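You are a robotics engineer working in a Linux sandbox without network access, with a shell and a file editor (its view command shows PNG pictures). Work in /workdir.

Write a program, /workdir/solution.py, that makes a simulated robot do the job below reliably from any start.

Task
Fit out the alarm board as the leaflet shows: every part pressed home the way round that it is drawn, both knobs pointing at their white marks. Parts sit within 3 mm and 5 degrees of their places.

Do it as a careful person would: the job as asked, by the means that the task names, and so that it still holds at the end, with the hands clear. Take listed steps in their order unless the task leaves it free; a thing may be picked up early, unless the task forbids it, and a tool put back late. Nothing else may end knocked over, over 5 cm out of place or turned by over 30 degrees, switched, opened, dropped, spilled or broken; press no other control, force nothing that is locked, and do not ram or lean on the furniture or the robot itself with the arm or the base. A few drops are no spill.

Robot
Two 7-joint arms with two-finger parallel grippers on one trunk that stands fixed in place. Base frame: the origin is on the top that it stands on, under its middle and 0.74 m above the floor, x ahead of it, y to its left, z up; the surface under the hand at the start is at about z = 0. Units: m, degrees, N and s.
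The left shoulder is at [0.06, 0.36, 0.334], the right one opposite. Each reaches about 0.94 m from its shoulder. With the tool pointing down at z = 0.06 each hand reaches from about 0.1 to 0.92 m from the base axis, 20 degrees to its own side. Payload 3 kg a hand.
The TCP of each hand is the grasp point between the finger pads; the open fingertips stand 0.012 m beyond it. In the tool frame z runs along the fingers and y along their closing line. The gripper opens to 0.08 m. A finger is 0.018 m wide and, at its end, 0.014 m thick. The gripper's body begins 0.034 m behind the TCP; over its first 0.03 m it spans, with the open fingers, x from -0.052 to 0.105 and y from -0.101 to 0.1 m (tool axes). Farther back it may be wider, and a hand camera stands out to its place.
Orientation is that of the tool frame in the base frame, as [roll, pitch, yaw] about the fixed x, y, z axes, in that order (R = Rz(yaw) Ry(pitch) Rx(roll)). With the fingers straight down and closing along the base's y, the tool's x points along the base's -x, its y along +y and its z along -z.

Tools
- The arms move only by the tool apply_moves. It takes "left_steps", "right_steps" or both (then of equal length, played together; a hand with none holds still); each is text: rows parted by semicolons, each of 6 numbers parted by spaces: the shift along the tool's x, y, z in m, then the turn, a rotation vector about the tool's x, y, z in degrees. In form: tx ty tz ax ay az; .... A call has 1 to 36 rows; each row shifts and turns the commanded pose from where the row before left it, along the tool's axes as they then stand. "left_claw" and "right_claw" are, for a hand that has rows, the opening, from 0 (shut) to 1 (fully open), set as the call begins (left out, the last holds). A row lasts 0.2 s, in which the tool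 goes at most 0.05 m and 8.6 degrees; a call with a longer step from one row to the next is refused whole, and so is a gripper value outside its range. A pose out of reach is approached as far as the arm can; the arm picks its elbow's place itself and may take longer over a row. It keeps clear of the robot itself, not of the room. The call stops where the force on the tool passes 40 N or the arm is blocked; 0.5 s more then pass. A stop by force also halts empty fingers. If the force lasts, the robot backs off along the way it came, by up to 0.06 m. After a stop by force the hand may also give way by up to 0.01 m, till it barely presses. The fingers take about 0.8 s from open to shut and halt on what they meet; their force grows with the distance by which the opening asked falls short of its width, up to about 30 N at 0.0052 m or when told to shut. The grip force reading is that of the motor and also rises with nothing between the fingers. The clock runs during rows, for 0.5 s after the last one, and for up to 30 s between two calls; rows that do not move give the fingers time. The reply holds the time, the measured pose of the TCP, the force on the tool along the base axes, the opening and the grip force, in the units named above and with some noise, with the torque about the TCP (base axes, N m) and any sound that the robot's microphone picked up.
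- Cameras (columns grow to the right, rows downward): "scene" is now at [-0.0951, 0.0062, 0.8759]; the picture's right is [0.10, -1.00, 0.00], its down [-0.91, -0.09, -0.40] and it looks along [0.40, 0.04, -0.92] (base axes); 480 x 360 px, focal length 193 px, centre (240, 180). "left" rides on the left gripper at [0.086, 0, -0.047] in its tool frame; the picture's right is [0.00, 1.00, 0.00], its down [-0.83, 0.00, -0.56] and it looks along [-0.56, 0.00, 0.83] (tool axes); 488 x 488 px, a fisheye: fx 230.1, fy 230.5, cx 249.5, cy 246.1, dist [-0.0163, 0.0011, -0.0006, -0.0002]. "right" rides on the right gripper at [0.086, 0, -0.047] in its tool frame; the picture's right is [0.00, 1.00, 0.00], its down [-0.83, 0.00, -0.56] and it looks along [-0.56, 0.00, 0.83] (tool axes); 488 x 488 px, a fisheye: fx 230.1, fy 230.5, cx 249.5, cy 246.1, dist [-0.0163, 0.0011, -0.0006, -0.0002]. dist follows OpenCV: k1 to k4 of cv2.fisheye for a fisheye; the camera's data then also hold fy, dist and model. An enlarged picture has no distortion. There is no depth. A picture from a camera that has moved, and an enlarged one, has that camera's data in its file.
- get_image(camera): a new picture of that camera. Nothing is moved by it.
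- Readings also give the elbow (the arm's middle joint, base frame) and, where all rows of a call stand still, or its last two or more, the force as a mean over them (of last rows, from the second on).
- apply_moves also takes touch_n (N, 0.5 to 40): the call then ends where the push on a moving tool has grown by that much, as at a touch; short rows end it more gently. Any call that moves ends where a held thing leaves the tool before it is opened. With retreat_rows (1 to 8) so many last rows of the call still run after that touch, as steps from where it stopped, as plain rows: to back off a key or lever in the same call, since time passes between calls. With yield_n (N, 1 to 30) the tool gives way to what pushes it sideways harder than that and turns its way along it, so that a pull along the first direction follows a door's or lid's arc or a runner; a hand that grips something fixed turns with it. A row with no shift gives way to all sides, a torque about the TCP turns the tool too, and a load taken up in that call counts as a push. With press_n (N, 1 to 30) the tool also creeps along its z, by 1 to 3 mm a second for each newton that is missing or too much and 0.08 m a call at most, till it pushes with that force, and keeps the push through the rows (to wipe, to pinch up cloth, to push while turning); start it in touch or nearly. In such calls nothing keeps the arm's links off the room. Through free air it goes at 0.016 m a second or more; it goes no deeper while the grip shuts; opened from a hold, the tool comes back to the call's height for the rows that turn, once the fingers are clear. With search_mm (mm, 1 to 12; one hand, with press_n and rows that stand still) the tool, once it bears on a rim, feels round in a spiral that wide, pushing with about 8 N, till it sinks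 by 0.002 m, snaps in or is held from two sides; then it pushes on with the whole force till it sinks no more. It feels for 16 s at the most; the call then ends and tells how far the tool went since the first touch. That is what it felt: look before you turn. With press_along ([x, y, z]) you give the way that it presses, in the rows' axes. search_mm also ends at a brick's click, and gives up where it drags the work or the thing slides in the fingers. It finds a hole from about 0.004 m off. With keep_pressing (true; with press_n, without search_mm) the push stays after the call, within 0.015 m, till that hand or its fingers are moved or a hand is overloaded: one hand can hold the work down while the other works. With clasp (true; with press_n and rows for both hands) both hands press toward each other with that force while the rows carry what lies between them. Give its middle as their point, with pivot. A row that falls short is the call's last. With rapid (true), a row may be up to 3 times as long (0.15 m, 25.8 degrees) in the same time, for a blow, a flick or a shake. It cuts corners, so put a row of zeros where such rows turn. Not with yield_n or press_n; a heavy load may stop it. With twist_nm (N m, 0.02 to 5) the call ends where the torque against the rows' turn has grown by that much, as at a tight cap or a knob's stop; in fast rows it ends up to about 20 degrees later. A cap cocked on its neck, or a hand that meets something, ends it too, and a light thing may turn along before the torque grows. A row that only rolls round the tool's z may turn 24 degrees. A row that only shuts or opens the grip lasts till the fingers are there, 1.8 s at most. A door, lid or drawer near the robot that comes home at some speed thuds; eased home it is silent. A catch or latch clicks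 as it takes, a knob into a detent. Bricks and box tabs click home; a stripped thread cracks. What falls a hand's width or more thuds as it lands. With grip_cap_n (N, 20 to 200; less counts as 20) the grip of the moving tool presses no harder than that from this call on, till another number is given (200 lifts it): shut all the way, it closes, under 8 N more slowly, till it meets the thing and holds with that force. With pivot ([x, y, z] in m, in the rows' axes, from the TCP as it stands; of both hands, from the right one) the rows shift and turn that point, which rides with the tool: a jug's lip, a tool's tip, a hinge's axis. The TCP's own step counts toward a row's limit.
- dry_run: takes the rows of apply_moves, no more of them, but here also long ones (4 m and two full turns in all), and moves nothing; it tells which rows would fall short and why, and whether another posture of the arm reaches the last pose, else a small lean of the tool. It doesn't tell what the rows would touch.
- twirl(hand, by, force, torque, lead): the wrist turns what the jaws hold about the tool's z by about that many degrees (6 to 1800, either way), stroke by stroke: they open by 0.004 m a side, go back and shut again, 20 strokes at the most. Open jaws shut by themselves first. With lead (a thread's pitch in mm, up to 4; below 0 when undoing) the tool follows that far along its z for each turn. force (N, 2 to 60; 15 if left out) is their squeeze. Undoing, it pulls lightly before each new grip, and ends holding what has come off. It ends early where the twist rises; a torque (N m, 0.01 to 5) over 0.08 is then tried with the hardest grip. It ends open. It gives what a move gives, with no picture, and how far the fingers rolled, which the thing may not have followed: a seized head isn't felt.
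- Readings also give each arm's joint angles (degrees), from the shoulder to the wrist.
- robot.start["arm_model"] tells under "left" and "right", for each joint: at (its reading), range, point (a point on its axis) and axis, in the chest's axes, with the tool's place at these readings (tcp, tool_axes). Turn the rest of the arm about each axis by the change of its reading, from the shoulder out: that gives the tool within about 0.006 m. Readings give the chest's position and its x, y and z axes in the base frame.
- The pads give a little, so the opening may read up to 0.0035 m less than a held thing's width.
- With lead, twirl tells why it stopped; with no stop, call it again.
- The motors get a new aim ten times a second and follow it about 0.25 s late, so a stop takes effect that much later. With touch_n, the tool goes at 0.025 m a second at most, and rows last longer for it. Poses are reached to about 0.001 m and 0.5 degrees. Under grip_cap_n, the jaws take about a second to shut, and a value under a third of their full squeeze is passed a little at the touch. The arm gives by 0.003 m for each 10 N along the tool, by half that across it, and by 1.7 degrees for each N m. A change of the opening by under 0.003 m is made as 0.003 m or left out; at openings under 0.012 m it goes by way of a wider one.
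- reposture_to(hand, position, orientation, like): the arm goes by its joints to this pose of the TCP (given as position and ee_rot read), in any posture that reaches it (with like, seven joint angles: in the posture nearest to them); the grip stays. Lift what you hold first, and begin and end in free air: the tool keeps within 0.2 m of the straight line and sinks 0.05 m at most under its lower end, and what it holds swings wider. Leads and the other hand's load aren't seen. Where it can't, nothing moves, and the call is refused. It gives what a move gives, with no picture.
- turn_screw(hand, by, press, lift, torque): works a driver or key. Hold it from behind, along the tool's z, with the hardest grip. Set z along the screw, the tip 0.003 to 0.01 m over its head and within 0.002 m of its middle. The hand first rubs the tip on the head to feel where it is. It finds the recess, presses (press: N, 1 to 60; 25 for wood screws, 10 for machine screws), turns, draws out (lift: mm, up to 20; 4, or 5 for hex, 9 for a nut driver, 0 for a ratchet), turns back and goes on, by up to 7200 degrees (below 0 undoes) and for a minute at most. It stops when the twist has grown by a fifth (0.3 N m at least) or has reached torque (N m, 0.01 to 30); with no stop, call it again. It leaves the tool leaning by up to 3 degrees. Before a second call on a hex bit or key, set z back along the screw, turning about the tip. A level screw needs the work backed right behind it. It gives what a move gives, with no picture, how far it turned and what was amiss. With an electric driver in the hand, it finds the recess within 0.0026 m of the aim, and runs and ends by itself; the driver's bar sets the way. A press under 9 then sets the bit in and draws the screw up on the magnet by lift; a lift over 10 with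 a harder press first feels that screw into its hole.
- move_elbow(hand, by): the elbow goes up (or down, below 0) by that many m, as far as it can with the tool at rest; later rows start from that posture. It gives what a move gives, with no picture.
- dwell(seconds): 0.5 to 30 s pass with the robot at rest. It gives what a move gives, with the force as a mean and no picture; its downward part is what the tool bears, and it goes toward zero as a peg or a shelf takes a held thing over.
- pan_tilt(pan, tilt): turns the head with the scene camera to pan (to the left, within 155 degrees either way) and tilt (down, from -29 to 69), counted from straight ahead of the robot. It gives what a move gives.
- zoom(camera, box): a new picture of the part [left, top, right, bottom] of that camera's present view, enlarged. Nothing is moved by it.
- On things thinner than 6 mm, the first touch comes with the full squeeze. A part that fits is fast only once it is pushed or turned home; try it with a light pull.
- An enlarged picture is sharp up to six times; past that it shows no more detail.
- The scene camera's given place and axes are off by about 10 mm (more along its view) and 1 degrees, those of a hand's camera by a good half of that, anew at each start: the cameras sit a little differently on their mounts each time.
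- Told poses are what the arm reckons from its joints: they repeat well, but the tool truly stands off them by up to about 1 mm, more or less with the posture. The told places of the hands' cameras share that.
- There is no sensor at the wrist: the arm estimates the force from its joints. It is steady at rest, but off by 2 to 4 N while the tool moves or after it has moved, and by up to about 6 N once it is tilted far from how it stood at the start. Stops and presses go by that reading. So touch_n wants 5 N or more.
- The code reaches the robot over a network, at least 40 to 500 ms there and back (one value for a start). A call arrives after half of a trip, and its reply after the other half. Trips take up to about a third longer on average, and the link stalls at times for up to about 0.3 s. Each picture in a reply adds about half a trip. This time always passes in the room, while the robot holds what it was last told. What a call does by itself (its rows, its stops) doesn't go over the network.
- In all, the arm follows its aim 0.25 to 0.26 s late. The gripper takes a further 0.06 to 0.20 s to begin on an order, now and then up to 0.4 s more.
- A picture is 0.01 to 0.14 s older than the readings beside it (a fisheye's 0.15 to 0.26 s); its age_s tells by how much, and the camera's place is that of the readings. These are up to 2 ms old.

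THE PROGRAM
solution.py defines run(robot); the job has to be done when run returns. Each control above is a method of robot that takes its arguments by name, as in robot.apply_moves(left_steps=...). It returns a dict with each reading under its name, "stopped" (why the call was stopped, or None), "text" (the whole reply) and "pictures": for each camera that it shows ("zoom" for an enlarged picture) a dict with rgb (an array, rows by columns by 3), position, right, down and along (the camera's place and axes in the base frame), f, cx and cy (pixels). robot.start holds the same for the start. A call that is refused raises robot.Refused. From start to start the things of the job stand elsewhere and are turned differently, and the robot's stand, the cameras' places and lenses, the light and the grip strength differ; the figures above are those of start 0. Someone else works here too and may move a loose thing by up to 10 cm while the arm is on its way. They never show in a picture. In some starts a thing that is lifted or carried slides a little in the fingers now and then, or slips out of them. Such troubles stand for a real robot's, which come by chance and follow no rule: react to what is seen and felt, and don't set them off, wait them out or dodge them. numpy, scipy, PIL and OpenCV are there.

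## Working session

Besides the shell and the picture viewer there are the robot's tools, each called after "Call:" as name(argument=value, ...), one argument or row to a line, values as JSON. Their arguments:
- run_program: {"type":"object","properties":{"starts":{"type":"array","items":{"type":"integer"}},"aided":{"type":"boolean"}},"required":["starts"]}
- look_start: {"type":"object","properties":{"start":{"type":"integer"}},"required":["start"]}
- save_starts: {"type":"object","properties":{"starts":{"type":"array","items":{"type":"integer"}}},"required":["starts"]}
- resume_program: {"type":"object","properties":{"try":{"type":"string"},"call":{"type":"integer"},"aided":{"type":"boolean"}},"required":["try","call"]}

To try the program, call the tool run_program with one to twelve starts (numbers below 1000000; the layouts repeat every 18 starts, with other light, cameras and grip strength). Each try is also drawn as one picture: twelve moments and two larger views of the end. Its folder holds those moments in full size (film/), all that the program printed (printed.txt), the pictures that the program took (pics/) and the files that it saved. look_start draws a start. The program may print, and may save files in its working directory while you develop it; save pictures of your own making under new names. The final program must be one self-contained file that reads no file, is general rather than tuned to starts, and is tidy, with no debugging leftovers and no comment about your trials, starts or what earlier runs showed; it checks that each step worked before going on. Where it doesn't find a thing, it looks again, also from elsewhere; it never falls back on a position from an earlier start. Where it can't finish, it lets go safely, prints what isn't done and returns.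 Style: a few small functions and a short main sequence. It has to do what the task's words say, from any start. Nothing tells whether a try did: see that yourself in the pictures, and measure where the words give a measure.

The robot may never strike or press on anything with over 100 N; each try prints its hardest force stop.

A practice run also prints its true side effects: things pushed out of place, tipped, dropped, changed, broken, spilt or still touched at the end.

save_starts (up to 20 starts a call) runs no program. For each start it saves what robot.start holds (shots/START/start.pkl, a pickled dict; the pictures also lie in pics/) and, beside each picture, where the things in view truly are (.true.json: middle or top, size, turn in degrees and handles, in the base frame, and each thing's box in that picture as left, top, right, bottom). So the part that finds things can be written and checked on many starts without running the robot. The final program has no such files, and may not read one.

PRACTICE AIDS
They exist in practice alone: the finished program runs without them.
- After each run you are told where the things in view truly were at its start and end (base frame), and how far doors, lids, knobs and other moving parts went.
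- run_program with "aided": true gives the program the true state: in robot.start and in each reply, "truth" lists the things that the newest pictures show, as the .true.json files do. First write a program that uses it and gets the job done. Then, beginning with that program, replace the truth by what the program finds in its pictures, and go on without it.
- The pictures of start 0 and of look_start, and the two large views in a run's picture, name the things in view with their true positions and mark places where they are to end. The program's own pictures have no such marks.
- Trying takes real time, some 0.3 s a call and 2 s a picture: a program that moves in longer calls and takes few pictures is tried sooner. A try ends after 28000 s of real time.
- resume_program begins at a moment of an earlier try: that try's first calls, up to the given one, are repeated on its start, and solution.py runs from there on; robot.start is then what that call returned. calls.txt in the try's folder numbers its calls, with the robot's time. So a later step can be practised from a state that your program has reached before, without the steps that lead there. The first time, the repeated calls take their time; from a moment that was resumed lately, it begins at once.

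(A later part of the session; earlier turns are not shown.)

View /workdir/tmp/a.png

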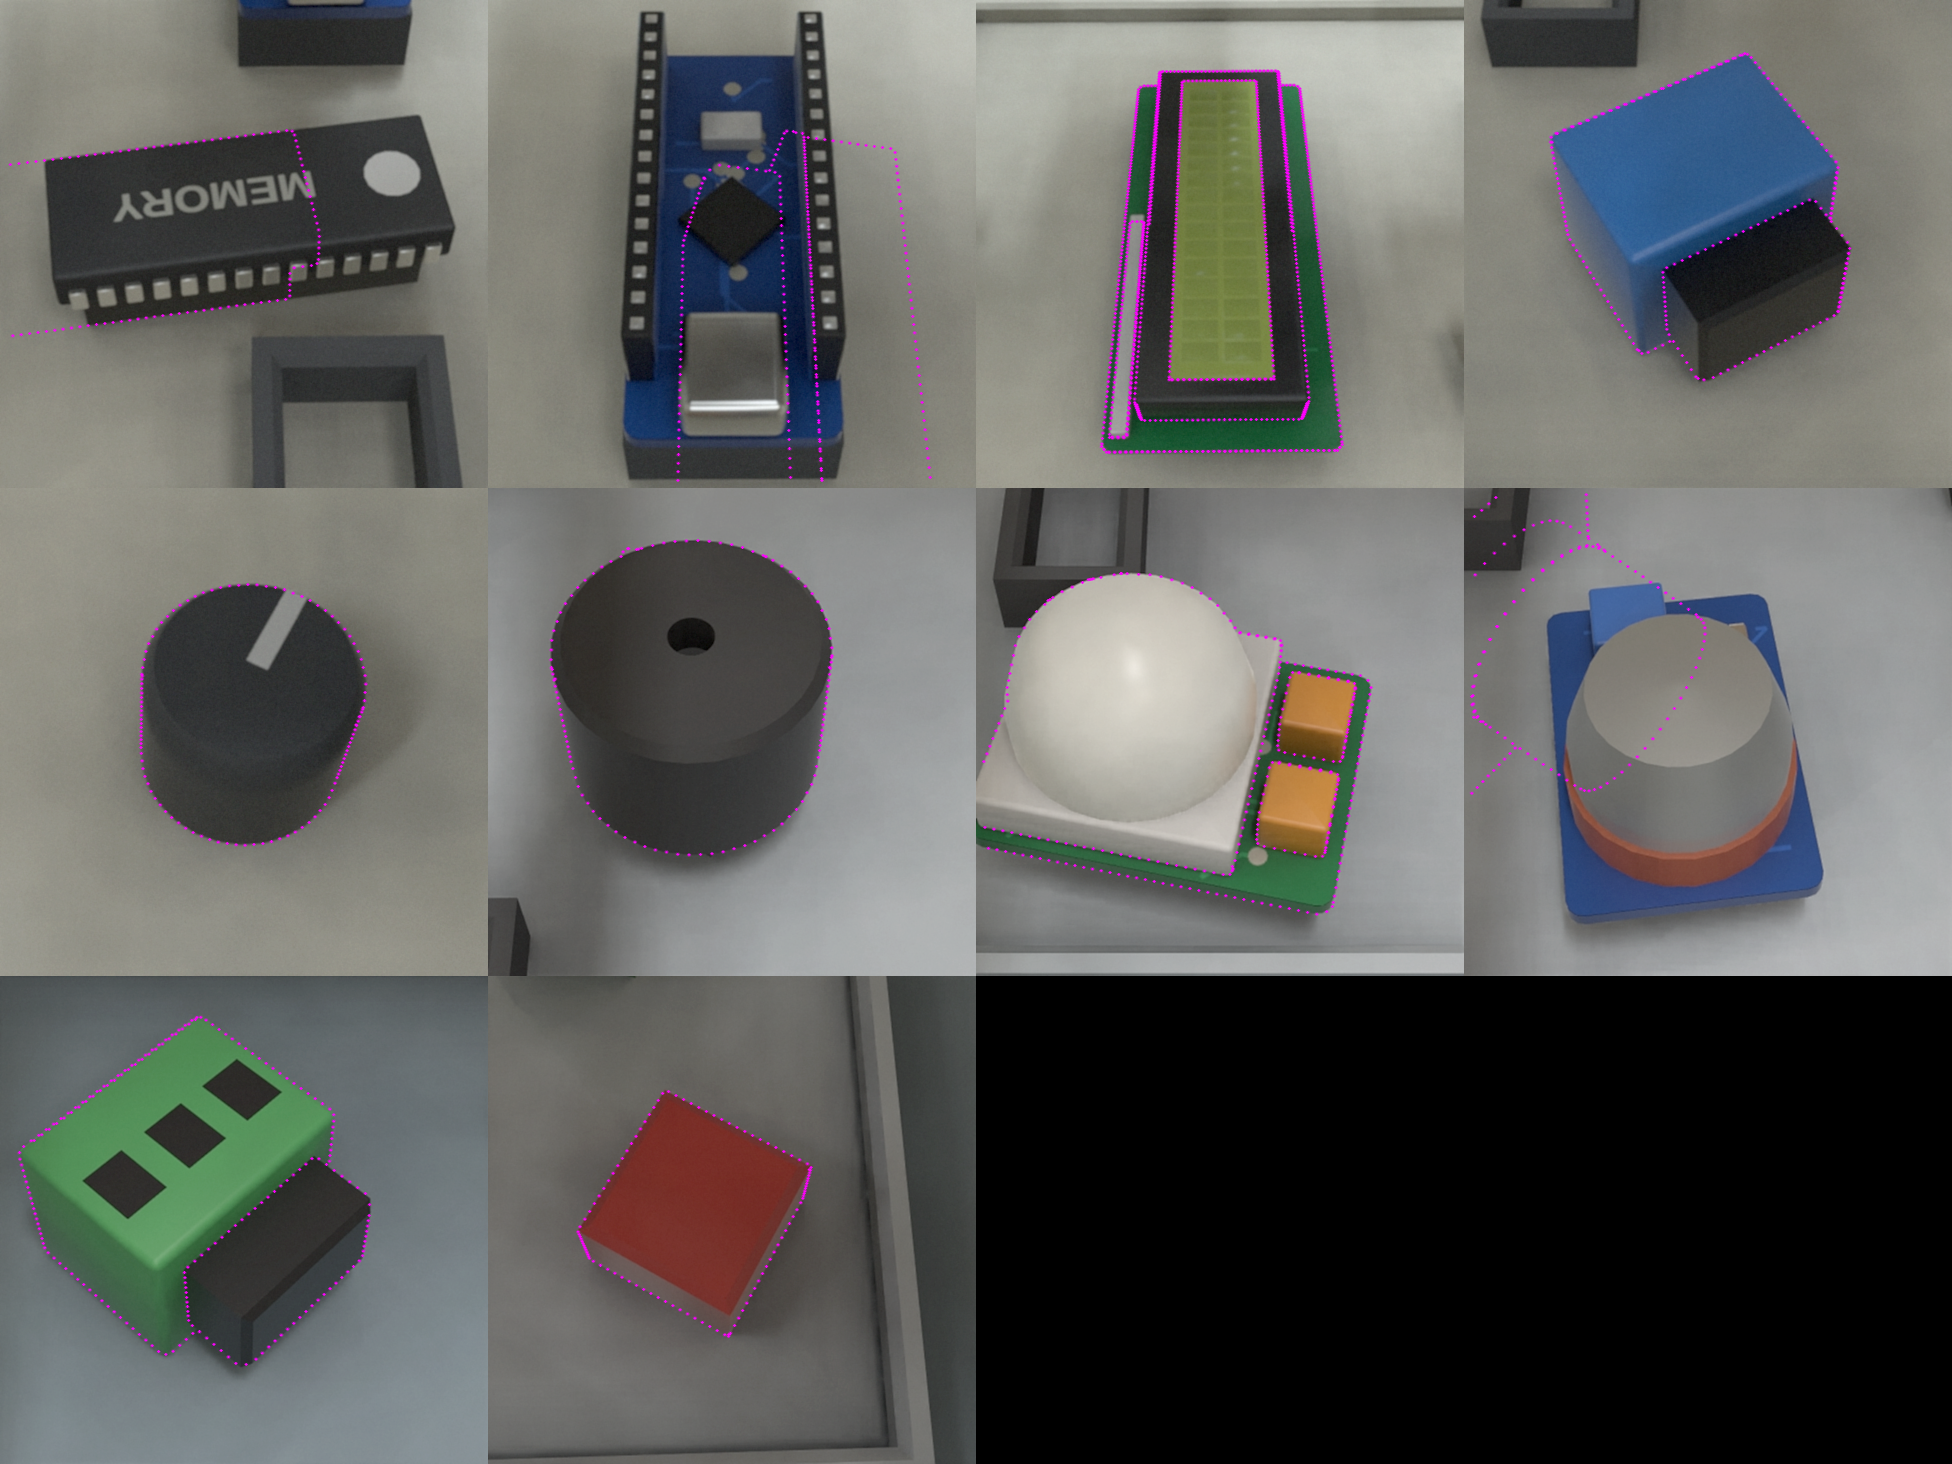

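View /workdir/tmp/b.png

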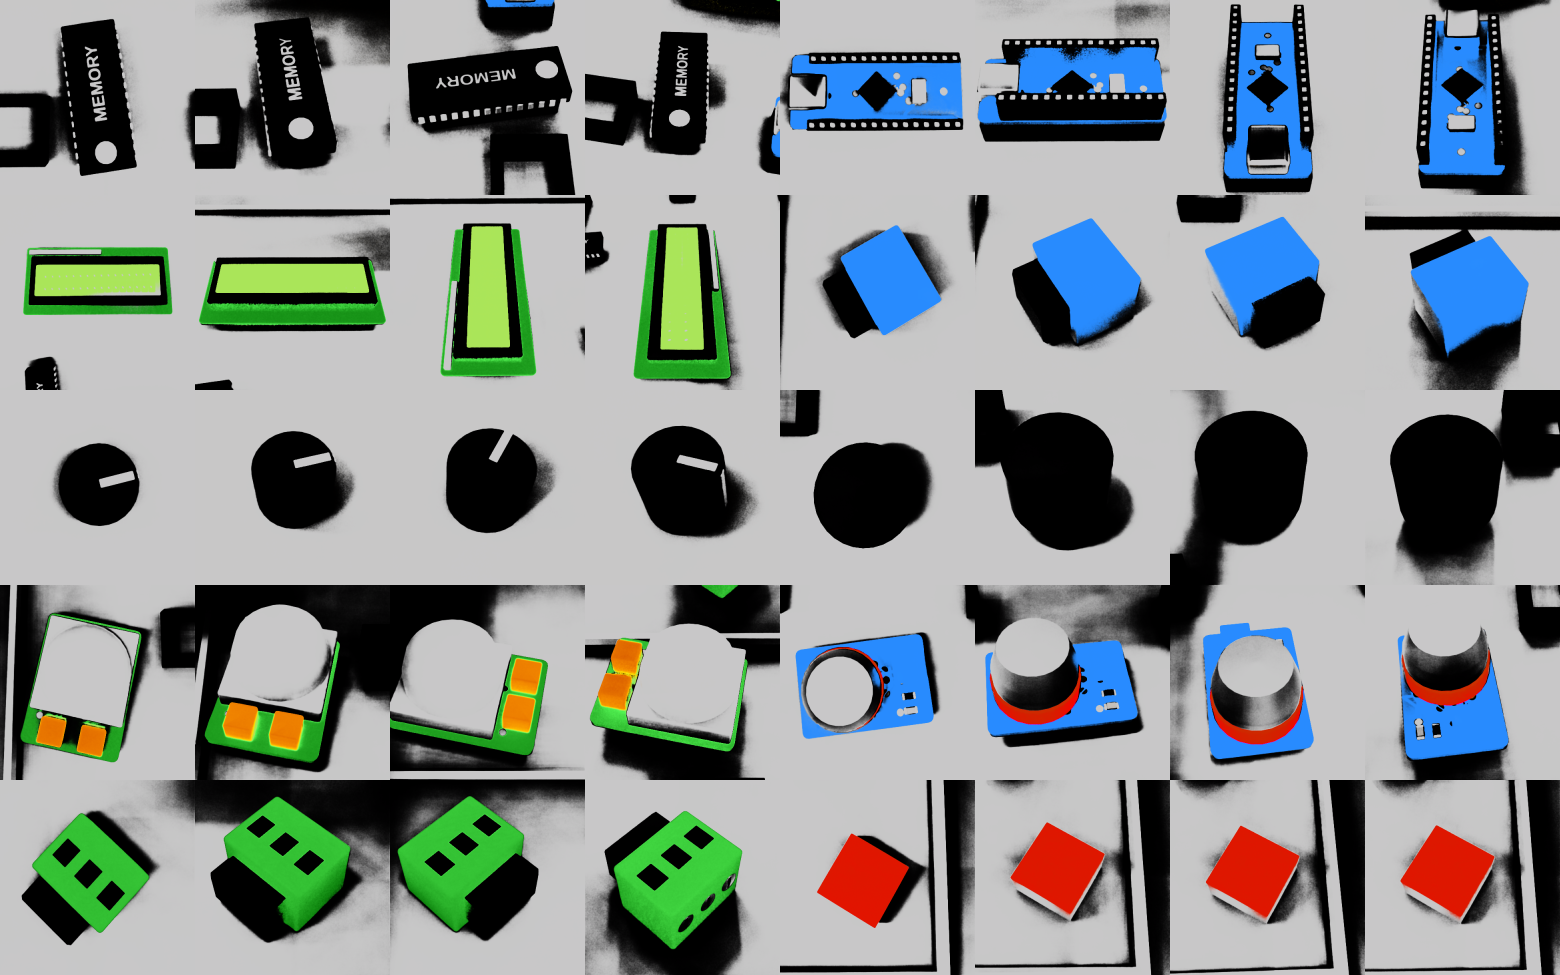

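```bash
cd /workdir && ls -la . src tmp && cat src/geo.py src/shape.py src/view.py
```

```text
.:
total 108
drwxr-xr-x  8 agent agent  4096 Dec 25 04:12 .
drwxr-xr-x 22 root  root   4096 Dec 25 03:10 ..
-rw-r--r--  1 agent agent  2882 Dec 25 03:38 ba.py
-rw-r--r--  1 agent agent  2817 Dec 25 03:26 base.py
-rw-r--r--  1 agent agent   264 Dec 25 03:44 cat.py
-rw-r--r--  1 agent agent  2188 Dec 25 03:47 exp1.py
-rw-r--r--  1 agent agent  3279 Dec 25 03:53 exp2.py
-rw-r--r--  1 agent agent  2250 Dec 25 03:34 kin.py
-rw-r--r--  1 agent agent   897 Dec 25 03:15 mont.py
drwxr-xr-x  2 agent agent  4096 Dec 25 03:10 pics
drwxr-xr-x 20 agent agent  4096 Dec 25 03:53 runs
drwxr-xr-x 20 agent agent  4096 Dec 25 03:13 shots
-rw-r--r--  1 agent agent 11114 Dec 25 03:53 solution.py
-rw-r--r--  1 agent agent  3305 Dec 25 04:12 specs.py
drwxr-xr-x  2 agent agent  4096 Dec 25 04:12 src
drwxr-xr-x  3 agent agent  4096 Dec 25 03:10 start0
-rw-r--r--  1 agent agent   751 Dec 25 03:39 t1.py
-rw-r--r--  1 agent agent  2730 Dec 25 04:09 t2.py
-rw-r--r--  1 agent agent   540 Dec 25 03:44 t3.py
-rw-r--r--  1 agent agent   723 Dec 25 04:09 t4.py
-rw-r--r--  1 agent agent  1255 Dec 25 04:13 t5.py
drwxr-xr-x  2 agent agent  4096 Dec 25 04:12 tmp
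-rw-r--r--  1 agent agent  4679 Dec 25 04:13 tools.py

src:
total 44
drwxr-xr-x 2 agent agent 4096 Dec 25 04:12 .
drwxr-xr-x 8 agent agent 4096 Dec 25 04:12 ..
-rw-r--r-- 1 agent agent 4931 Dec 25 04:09 fit.py
-rw-r--r-- 1 agent agent 1130 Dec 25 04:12 geo.py
-rw-r--r-- 1 agent agent 3926 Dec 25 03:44 kinem.py
-rw-r--r-- 1 agent agent 4568 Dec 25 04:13 search.py
-rw-r--r-- 1 agent agent 4831 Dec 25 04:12 shape.py
-rw-r--r-- 1 agent agent 2751 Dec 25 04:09 view.py

tmp:
total 17472
drwxr-xr-x 2 agent agent    4096 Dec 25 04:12 .
drwxr-xr-x 8 agent agent    4096 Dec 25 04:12 ..
-rw-r--r-- 1 agent agent 2762320 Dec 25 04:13 a.png
-rw-r--r-- 1 agent agent 1003082 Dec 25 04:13 b.png
-rw-r--r-- 1 agent agent    7367 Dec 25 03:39 ba.pkl
-rw-r--r-- 1 agent agent    1891 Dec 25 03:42 board.pkl
-rw-r--r-- 1 agent agent 1861401 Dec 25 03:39 boardrect.png
-rw-r--r-- 1 agent agent 1904733 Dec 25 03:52 c.png
-rw-r--r-- 1 agent agent     745 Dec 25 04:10 cal0.pkl
-rw-r--r-- 1 agent agent 3517491 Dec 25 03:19 p0.png
-rw-r--r-- 1 agent agent 3037909 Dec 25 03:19 p1.png
-rw-r--r-- 1 agent agent 2831835 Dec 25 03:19 p2.png
-rw-r--r-- 1 agent agent  921602 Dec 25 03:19 p3.png
-rw-r--r-- 1 agent agent    4137 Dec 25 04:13 parts004.pkl
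import itertools

import cv2
import numpy as np
from scipy import ndimage
from scipy.spatial import ConvexHull
from scipy.spatial.transform import Rotation

MM = 0.001
UP = np.array([0.0, 0.0, 1.0])


# ---------------------------------------------------------------- frames

def shift(x=0.0, y=0.0, z=0.0):
    T = np.eye(4)
    T[:3, 3] = x, y, z
    return T


def frame(rotation, position=(0, 0, 0)):
    T = shift(*position)
    T[:3, :3] = rotation
    return T


def twist(v):
    """The frame that is shifted by v[:3] and turned by the rotation vector v[3:6]."""
    return frame(cv2.Rodrigues(np.array(v[3:6], float))[0], v[:3])


def turn(axis, degrees):
    return twist(np.r_[0, 0, 0, np.radians(degrees) * np.eye(3)["xyz".index(axis)]])


def inverse(T):
    return frame(T[:3, :3].T, -T[:3, :3].T @ T[:3, 3])


def apply(T, points):
    return np.asarray(points) @ T[:3, :3].T + T[:3, 3]


def rotvec(T):
    return Rotation.from_matrix(T[:3, :3]).as_rotvec()


def angle(T):
    return np.degrees(np.linalg.norm(rotvec(T)))


def unit(v):
    return v / np.maximum(np.linalg.norm(v, axis=-1, keepdims=True), 1e-12)
from geo import *
# ---------------------------------------------------------------- shapes

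# The hue of each vivid colour and its spread, in degrees.
HUES = {"red": (-28, 14), "rust": (-17, 14), "orange": (0, 12), "yellow": (16, 11), "lime": (40, 14),
        "green": (92, 18), "board": (108, 18), "blue": (190, 22)}
COLOURS = ["black", "pale", *HUES]


def box(colour, length, width, low, high, x=0.0, y=0.0, bevel=0.0):
    """A box with bevelled edges, in mm."""
    half = np.array([length, width, high - low]) / 2
    corners = [np.array(signs) * (half - bevel * (1 - np.eye(3)[k]))
               for signs in itertools.product((-1, 1), repeat=3) for k in range(3 if bevel else 1)]
    return colour, (np.array(corners) + [x, y, (low + high) / 2]) * MM


def lathe(colour, profile, x=0.0, y=0.0, sides=24):
    """A round body from (radius, height) pairs, in mm."""
    around = np.arange(sides) * 2 * np.pi / sides
    return colour, np.array([[x + r * np.cos(a), y + r * np.sin(a), z] for r, z in profile for a in around]) * MM


class Shape:
    """A rigid thing made of coloured convex solids."""

    def __init__(self, solids, step=0.8 * MM):
        self.solids = solids
        self.colours = np.array([COLOURS.index(colour) for colour, _ in solids])
        self.corners = np.concatenate([points for _, points in solids])
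        self.centre = (self.corners.min(0) + self.corners.max(0)) / 2
        self.radius = np.linalg.norm(self.corners - self.centre, axis=1).max()
        self.planes, self.bounds, edges = [], [], []
        for _, points in solids:
            hull = ConvexHull(points)
            self.planes.append(np.unique(hull.equations.round(7), axis=0))
            self.bounds.append((points.mean(0), np.linalg.norm(points - points.mean(0), axis=1).max()))
            for i, k in itertools.product(range(hull.nsimplex), range(3)):
                normals = hull.equations[[i, hull.neighbors[i, k]], :3]
                if i < hull.neighbors[i, k] and normals[0] @ normals[1] < 0.9999:
                    a, b = points[np.delete(hull.simplices[i], k)]
                    count = max(1, int(np.linalg.norm(b - a) / step))
                    edges += [[a + (b - a) * (j + 0.5) / count, (b - a) / count, *normals] for j in range(count)]
        self.edges, self.patterns = np.array(edges), {}

    def cast(self, origin, rays):
        """How far along each ray the shape is met, and the colour there (-1 for a miss)."""
        depth, colour = np.full(len(rays), np.inf), np.full(len(rays), -1)
        directions = unit(rays)
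        for planes, (middle, radius), own in zip(self.planes, self.bounds, self.colours):
            offset = middle - origin
            near = np.flatnonzero(offset @ offset - (directions @ offset) ** 2 < radius ** 2)
            slope = rays[near] @ planes[:, :3].T + 1e-12
            reach = -(planes[:, :3] @ origin + planes[:, 3]) / slope
            enter = np.where(slope < 0, reach, 0).max(1, initial=0)
            hit = (enter < np.where(slope > 0, reach, np.inf).min(1, initial=np.inf)) & (enter < depth[near])
            depth[near[hit]], colour[near[hit]] = enter[hit], own
        return depth, colour

    def pattern(self, direction):
        """Points, colours and weights that tell the shape from a direction: for each colour, in it and around it."""
        if direction not in self.patterns:
            toward, step = unit(np.array(direction, float)), max(0.8 * MM, self.radius / 40)
            span = np.arange(-self.radius - 4 * step, self.radius + 4 * step, step)
            sideways = unit(np.cross(toward, [0.37, 0.84, 0.4]))
            rays = (span[:, None, None] * sideways + span[:, None] * np.cross(toward, sideways) - toward).reshape(-1, 3)
            depth, seen = self.cast(self.centre + toward, rays)
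            points = self.centre + toward + rays * np.where(seen < 0, 1, depth)[:, None]
            chosen, total = [], 0
            for colour in np.unique(seen[seen >= 0]):
                inside = seen == colour
                around = ndimage.distance_transform_edt(~inside.reshape(len(span), -1)).ravel() < 4.5
                around &= ~inside & ((seen >= 0) | (COLOURS[colour] != "pale"))
                if min(inside.sum(), around.sum()) > 5:
                    total += inside.sum() ** 0.5
                    for sign, index in ((1, np.flatnonzero(inside)), (-1, np.flatnonzero(around))):
                        index = index[(np.arange(48) * 0.618034 % 1 * len(index)).astype(int)]
                        chosen.append((points[index], np.full(48, colour), np.full(48, sign * inside.sum() ** 0.5 / 48)))
            points, colours, weights = map(np.concatenate, zip(*chosen))
            self.patterns[direction] = points.astype(np.float32), colours, weights / total
        return self.patterns[direction]
from shape import *
# ---------------------------------------------------------------- pictures

TABLE_TINT = np.array([0.86, 0.98, 1.04])


def soft(x):
    return 0.5 + 0.5 * np.tanh(x)


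class View:
    """A picture without distortion, with the place of its camera and how much each pixel resembles each colour."""

    def __init__(self, picture, distance, tool=np.eye(4), opening=None):
        axes = Rotation.from_matrix(np.array([picture[name] for name in ("right", "down", "along")]).T)
        self.told = self.pose = frame(axes.as_matrix(), picture["position"])
        self.f, self.middle = picture["f"], np.array([picture["cx"], picture["cy"]]) - 0.5
        self.raw = cv2.GaussianBlur(picture["rgb"].astype(np.float32), (0, 0), 0.8)
        self.size = np.array(self.raw.shape[1::-1])
        self.scale, self.tool, self.opening = self.f / distance, tool, opening

    def balance(self, table_colour):
        """Takes out the colour cast, given how the table looks to this camera, and rates the colours."""
        self.image = self.raw * (TABLE_TINT * table_colour.mean() / table_colour).astype(np.float32)
        light = self.image.max(2)
        red, green, blue = np.moveaxis(self.image, 2, 0) / (light + 10)
        warm, lush = red - blue, 1.155 * (green - (red + blue) / 2)
        vivid = soft((np.hypot(warm / 0.33, lush / 0.2) - 1) / 0.25)
        window = np.ones((int(0.045 * self.scale) | 1,) * 2, np.uint8)
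        around = cv2.morphologyEx(cv2.GaussianBlur(light, (0, 0), 1.5 * MM * self.scale), cv2.MORPH_CLOSE, window)
        dark = soft((0.64 - light / (around + 1)) / 0.12)
        hue = np.degrees(np.arctan2(lush, warm))
        maps = {"black": dark, "pale": 1 - dark}
        self.maps = np.array([(1 - vivid) * maps[name] if name in maps else
                              vivid * np.exp(-0.5 * (((hue - HUES[name][0] + 180) % 360 - 180) / HUES[name][1]) ** 2)
                              for name in COLOURS])
        return self

    def project(self, points):
        return points[..., :2] / np.maximum(points[..., 2:], MM) * self.f + self.middle

    def pixels(self, points):
        return self.project(apply(inverse(self.pose), points))

    def rays(self, pixels):
        return np.c_[(pixels - self.middle) / self.f, np.ones(len(pixels))]

    def shows(self, pixels, margin=0):
        return ((pixels > margin) & (pixels < self.size - 1 - margin)).all(-1)

    def sample(self, pixels, image):
        return cv2.remap(image, pixels.astype(np.float32), None, cv2.INTER_LINEAR, borderMode=cv2.BORDER_REPLICATE)

    def resembles(self, pixels, colours):
        column, row = np.moveaxis(np.clip(pixels + 0.5, 0, self.size - 1).astype(int), -1, 0)
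        return self.maps[colours, row, column]
```

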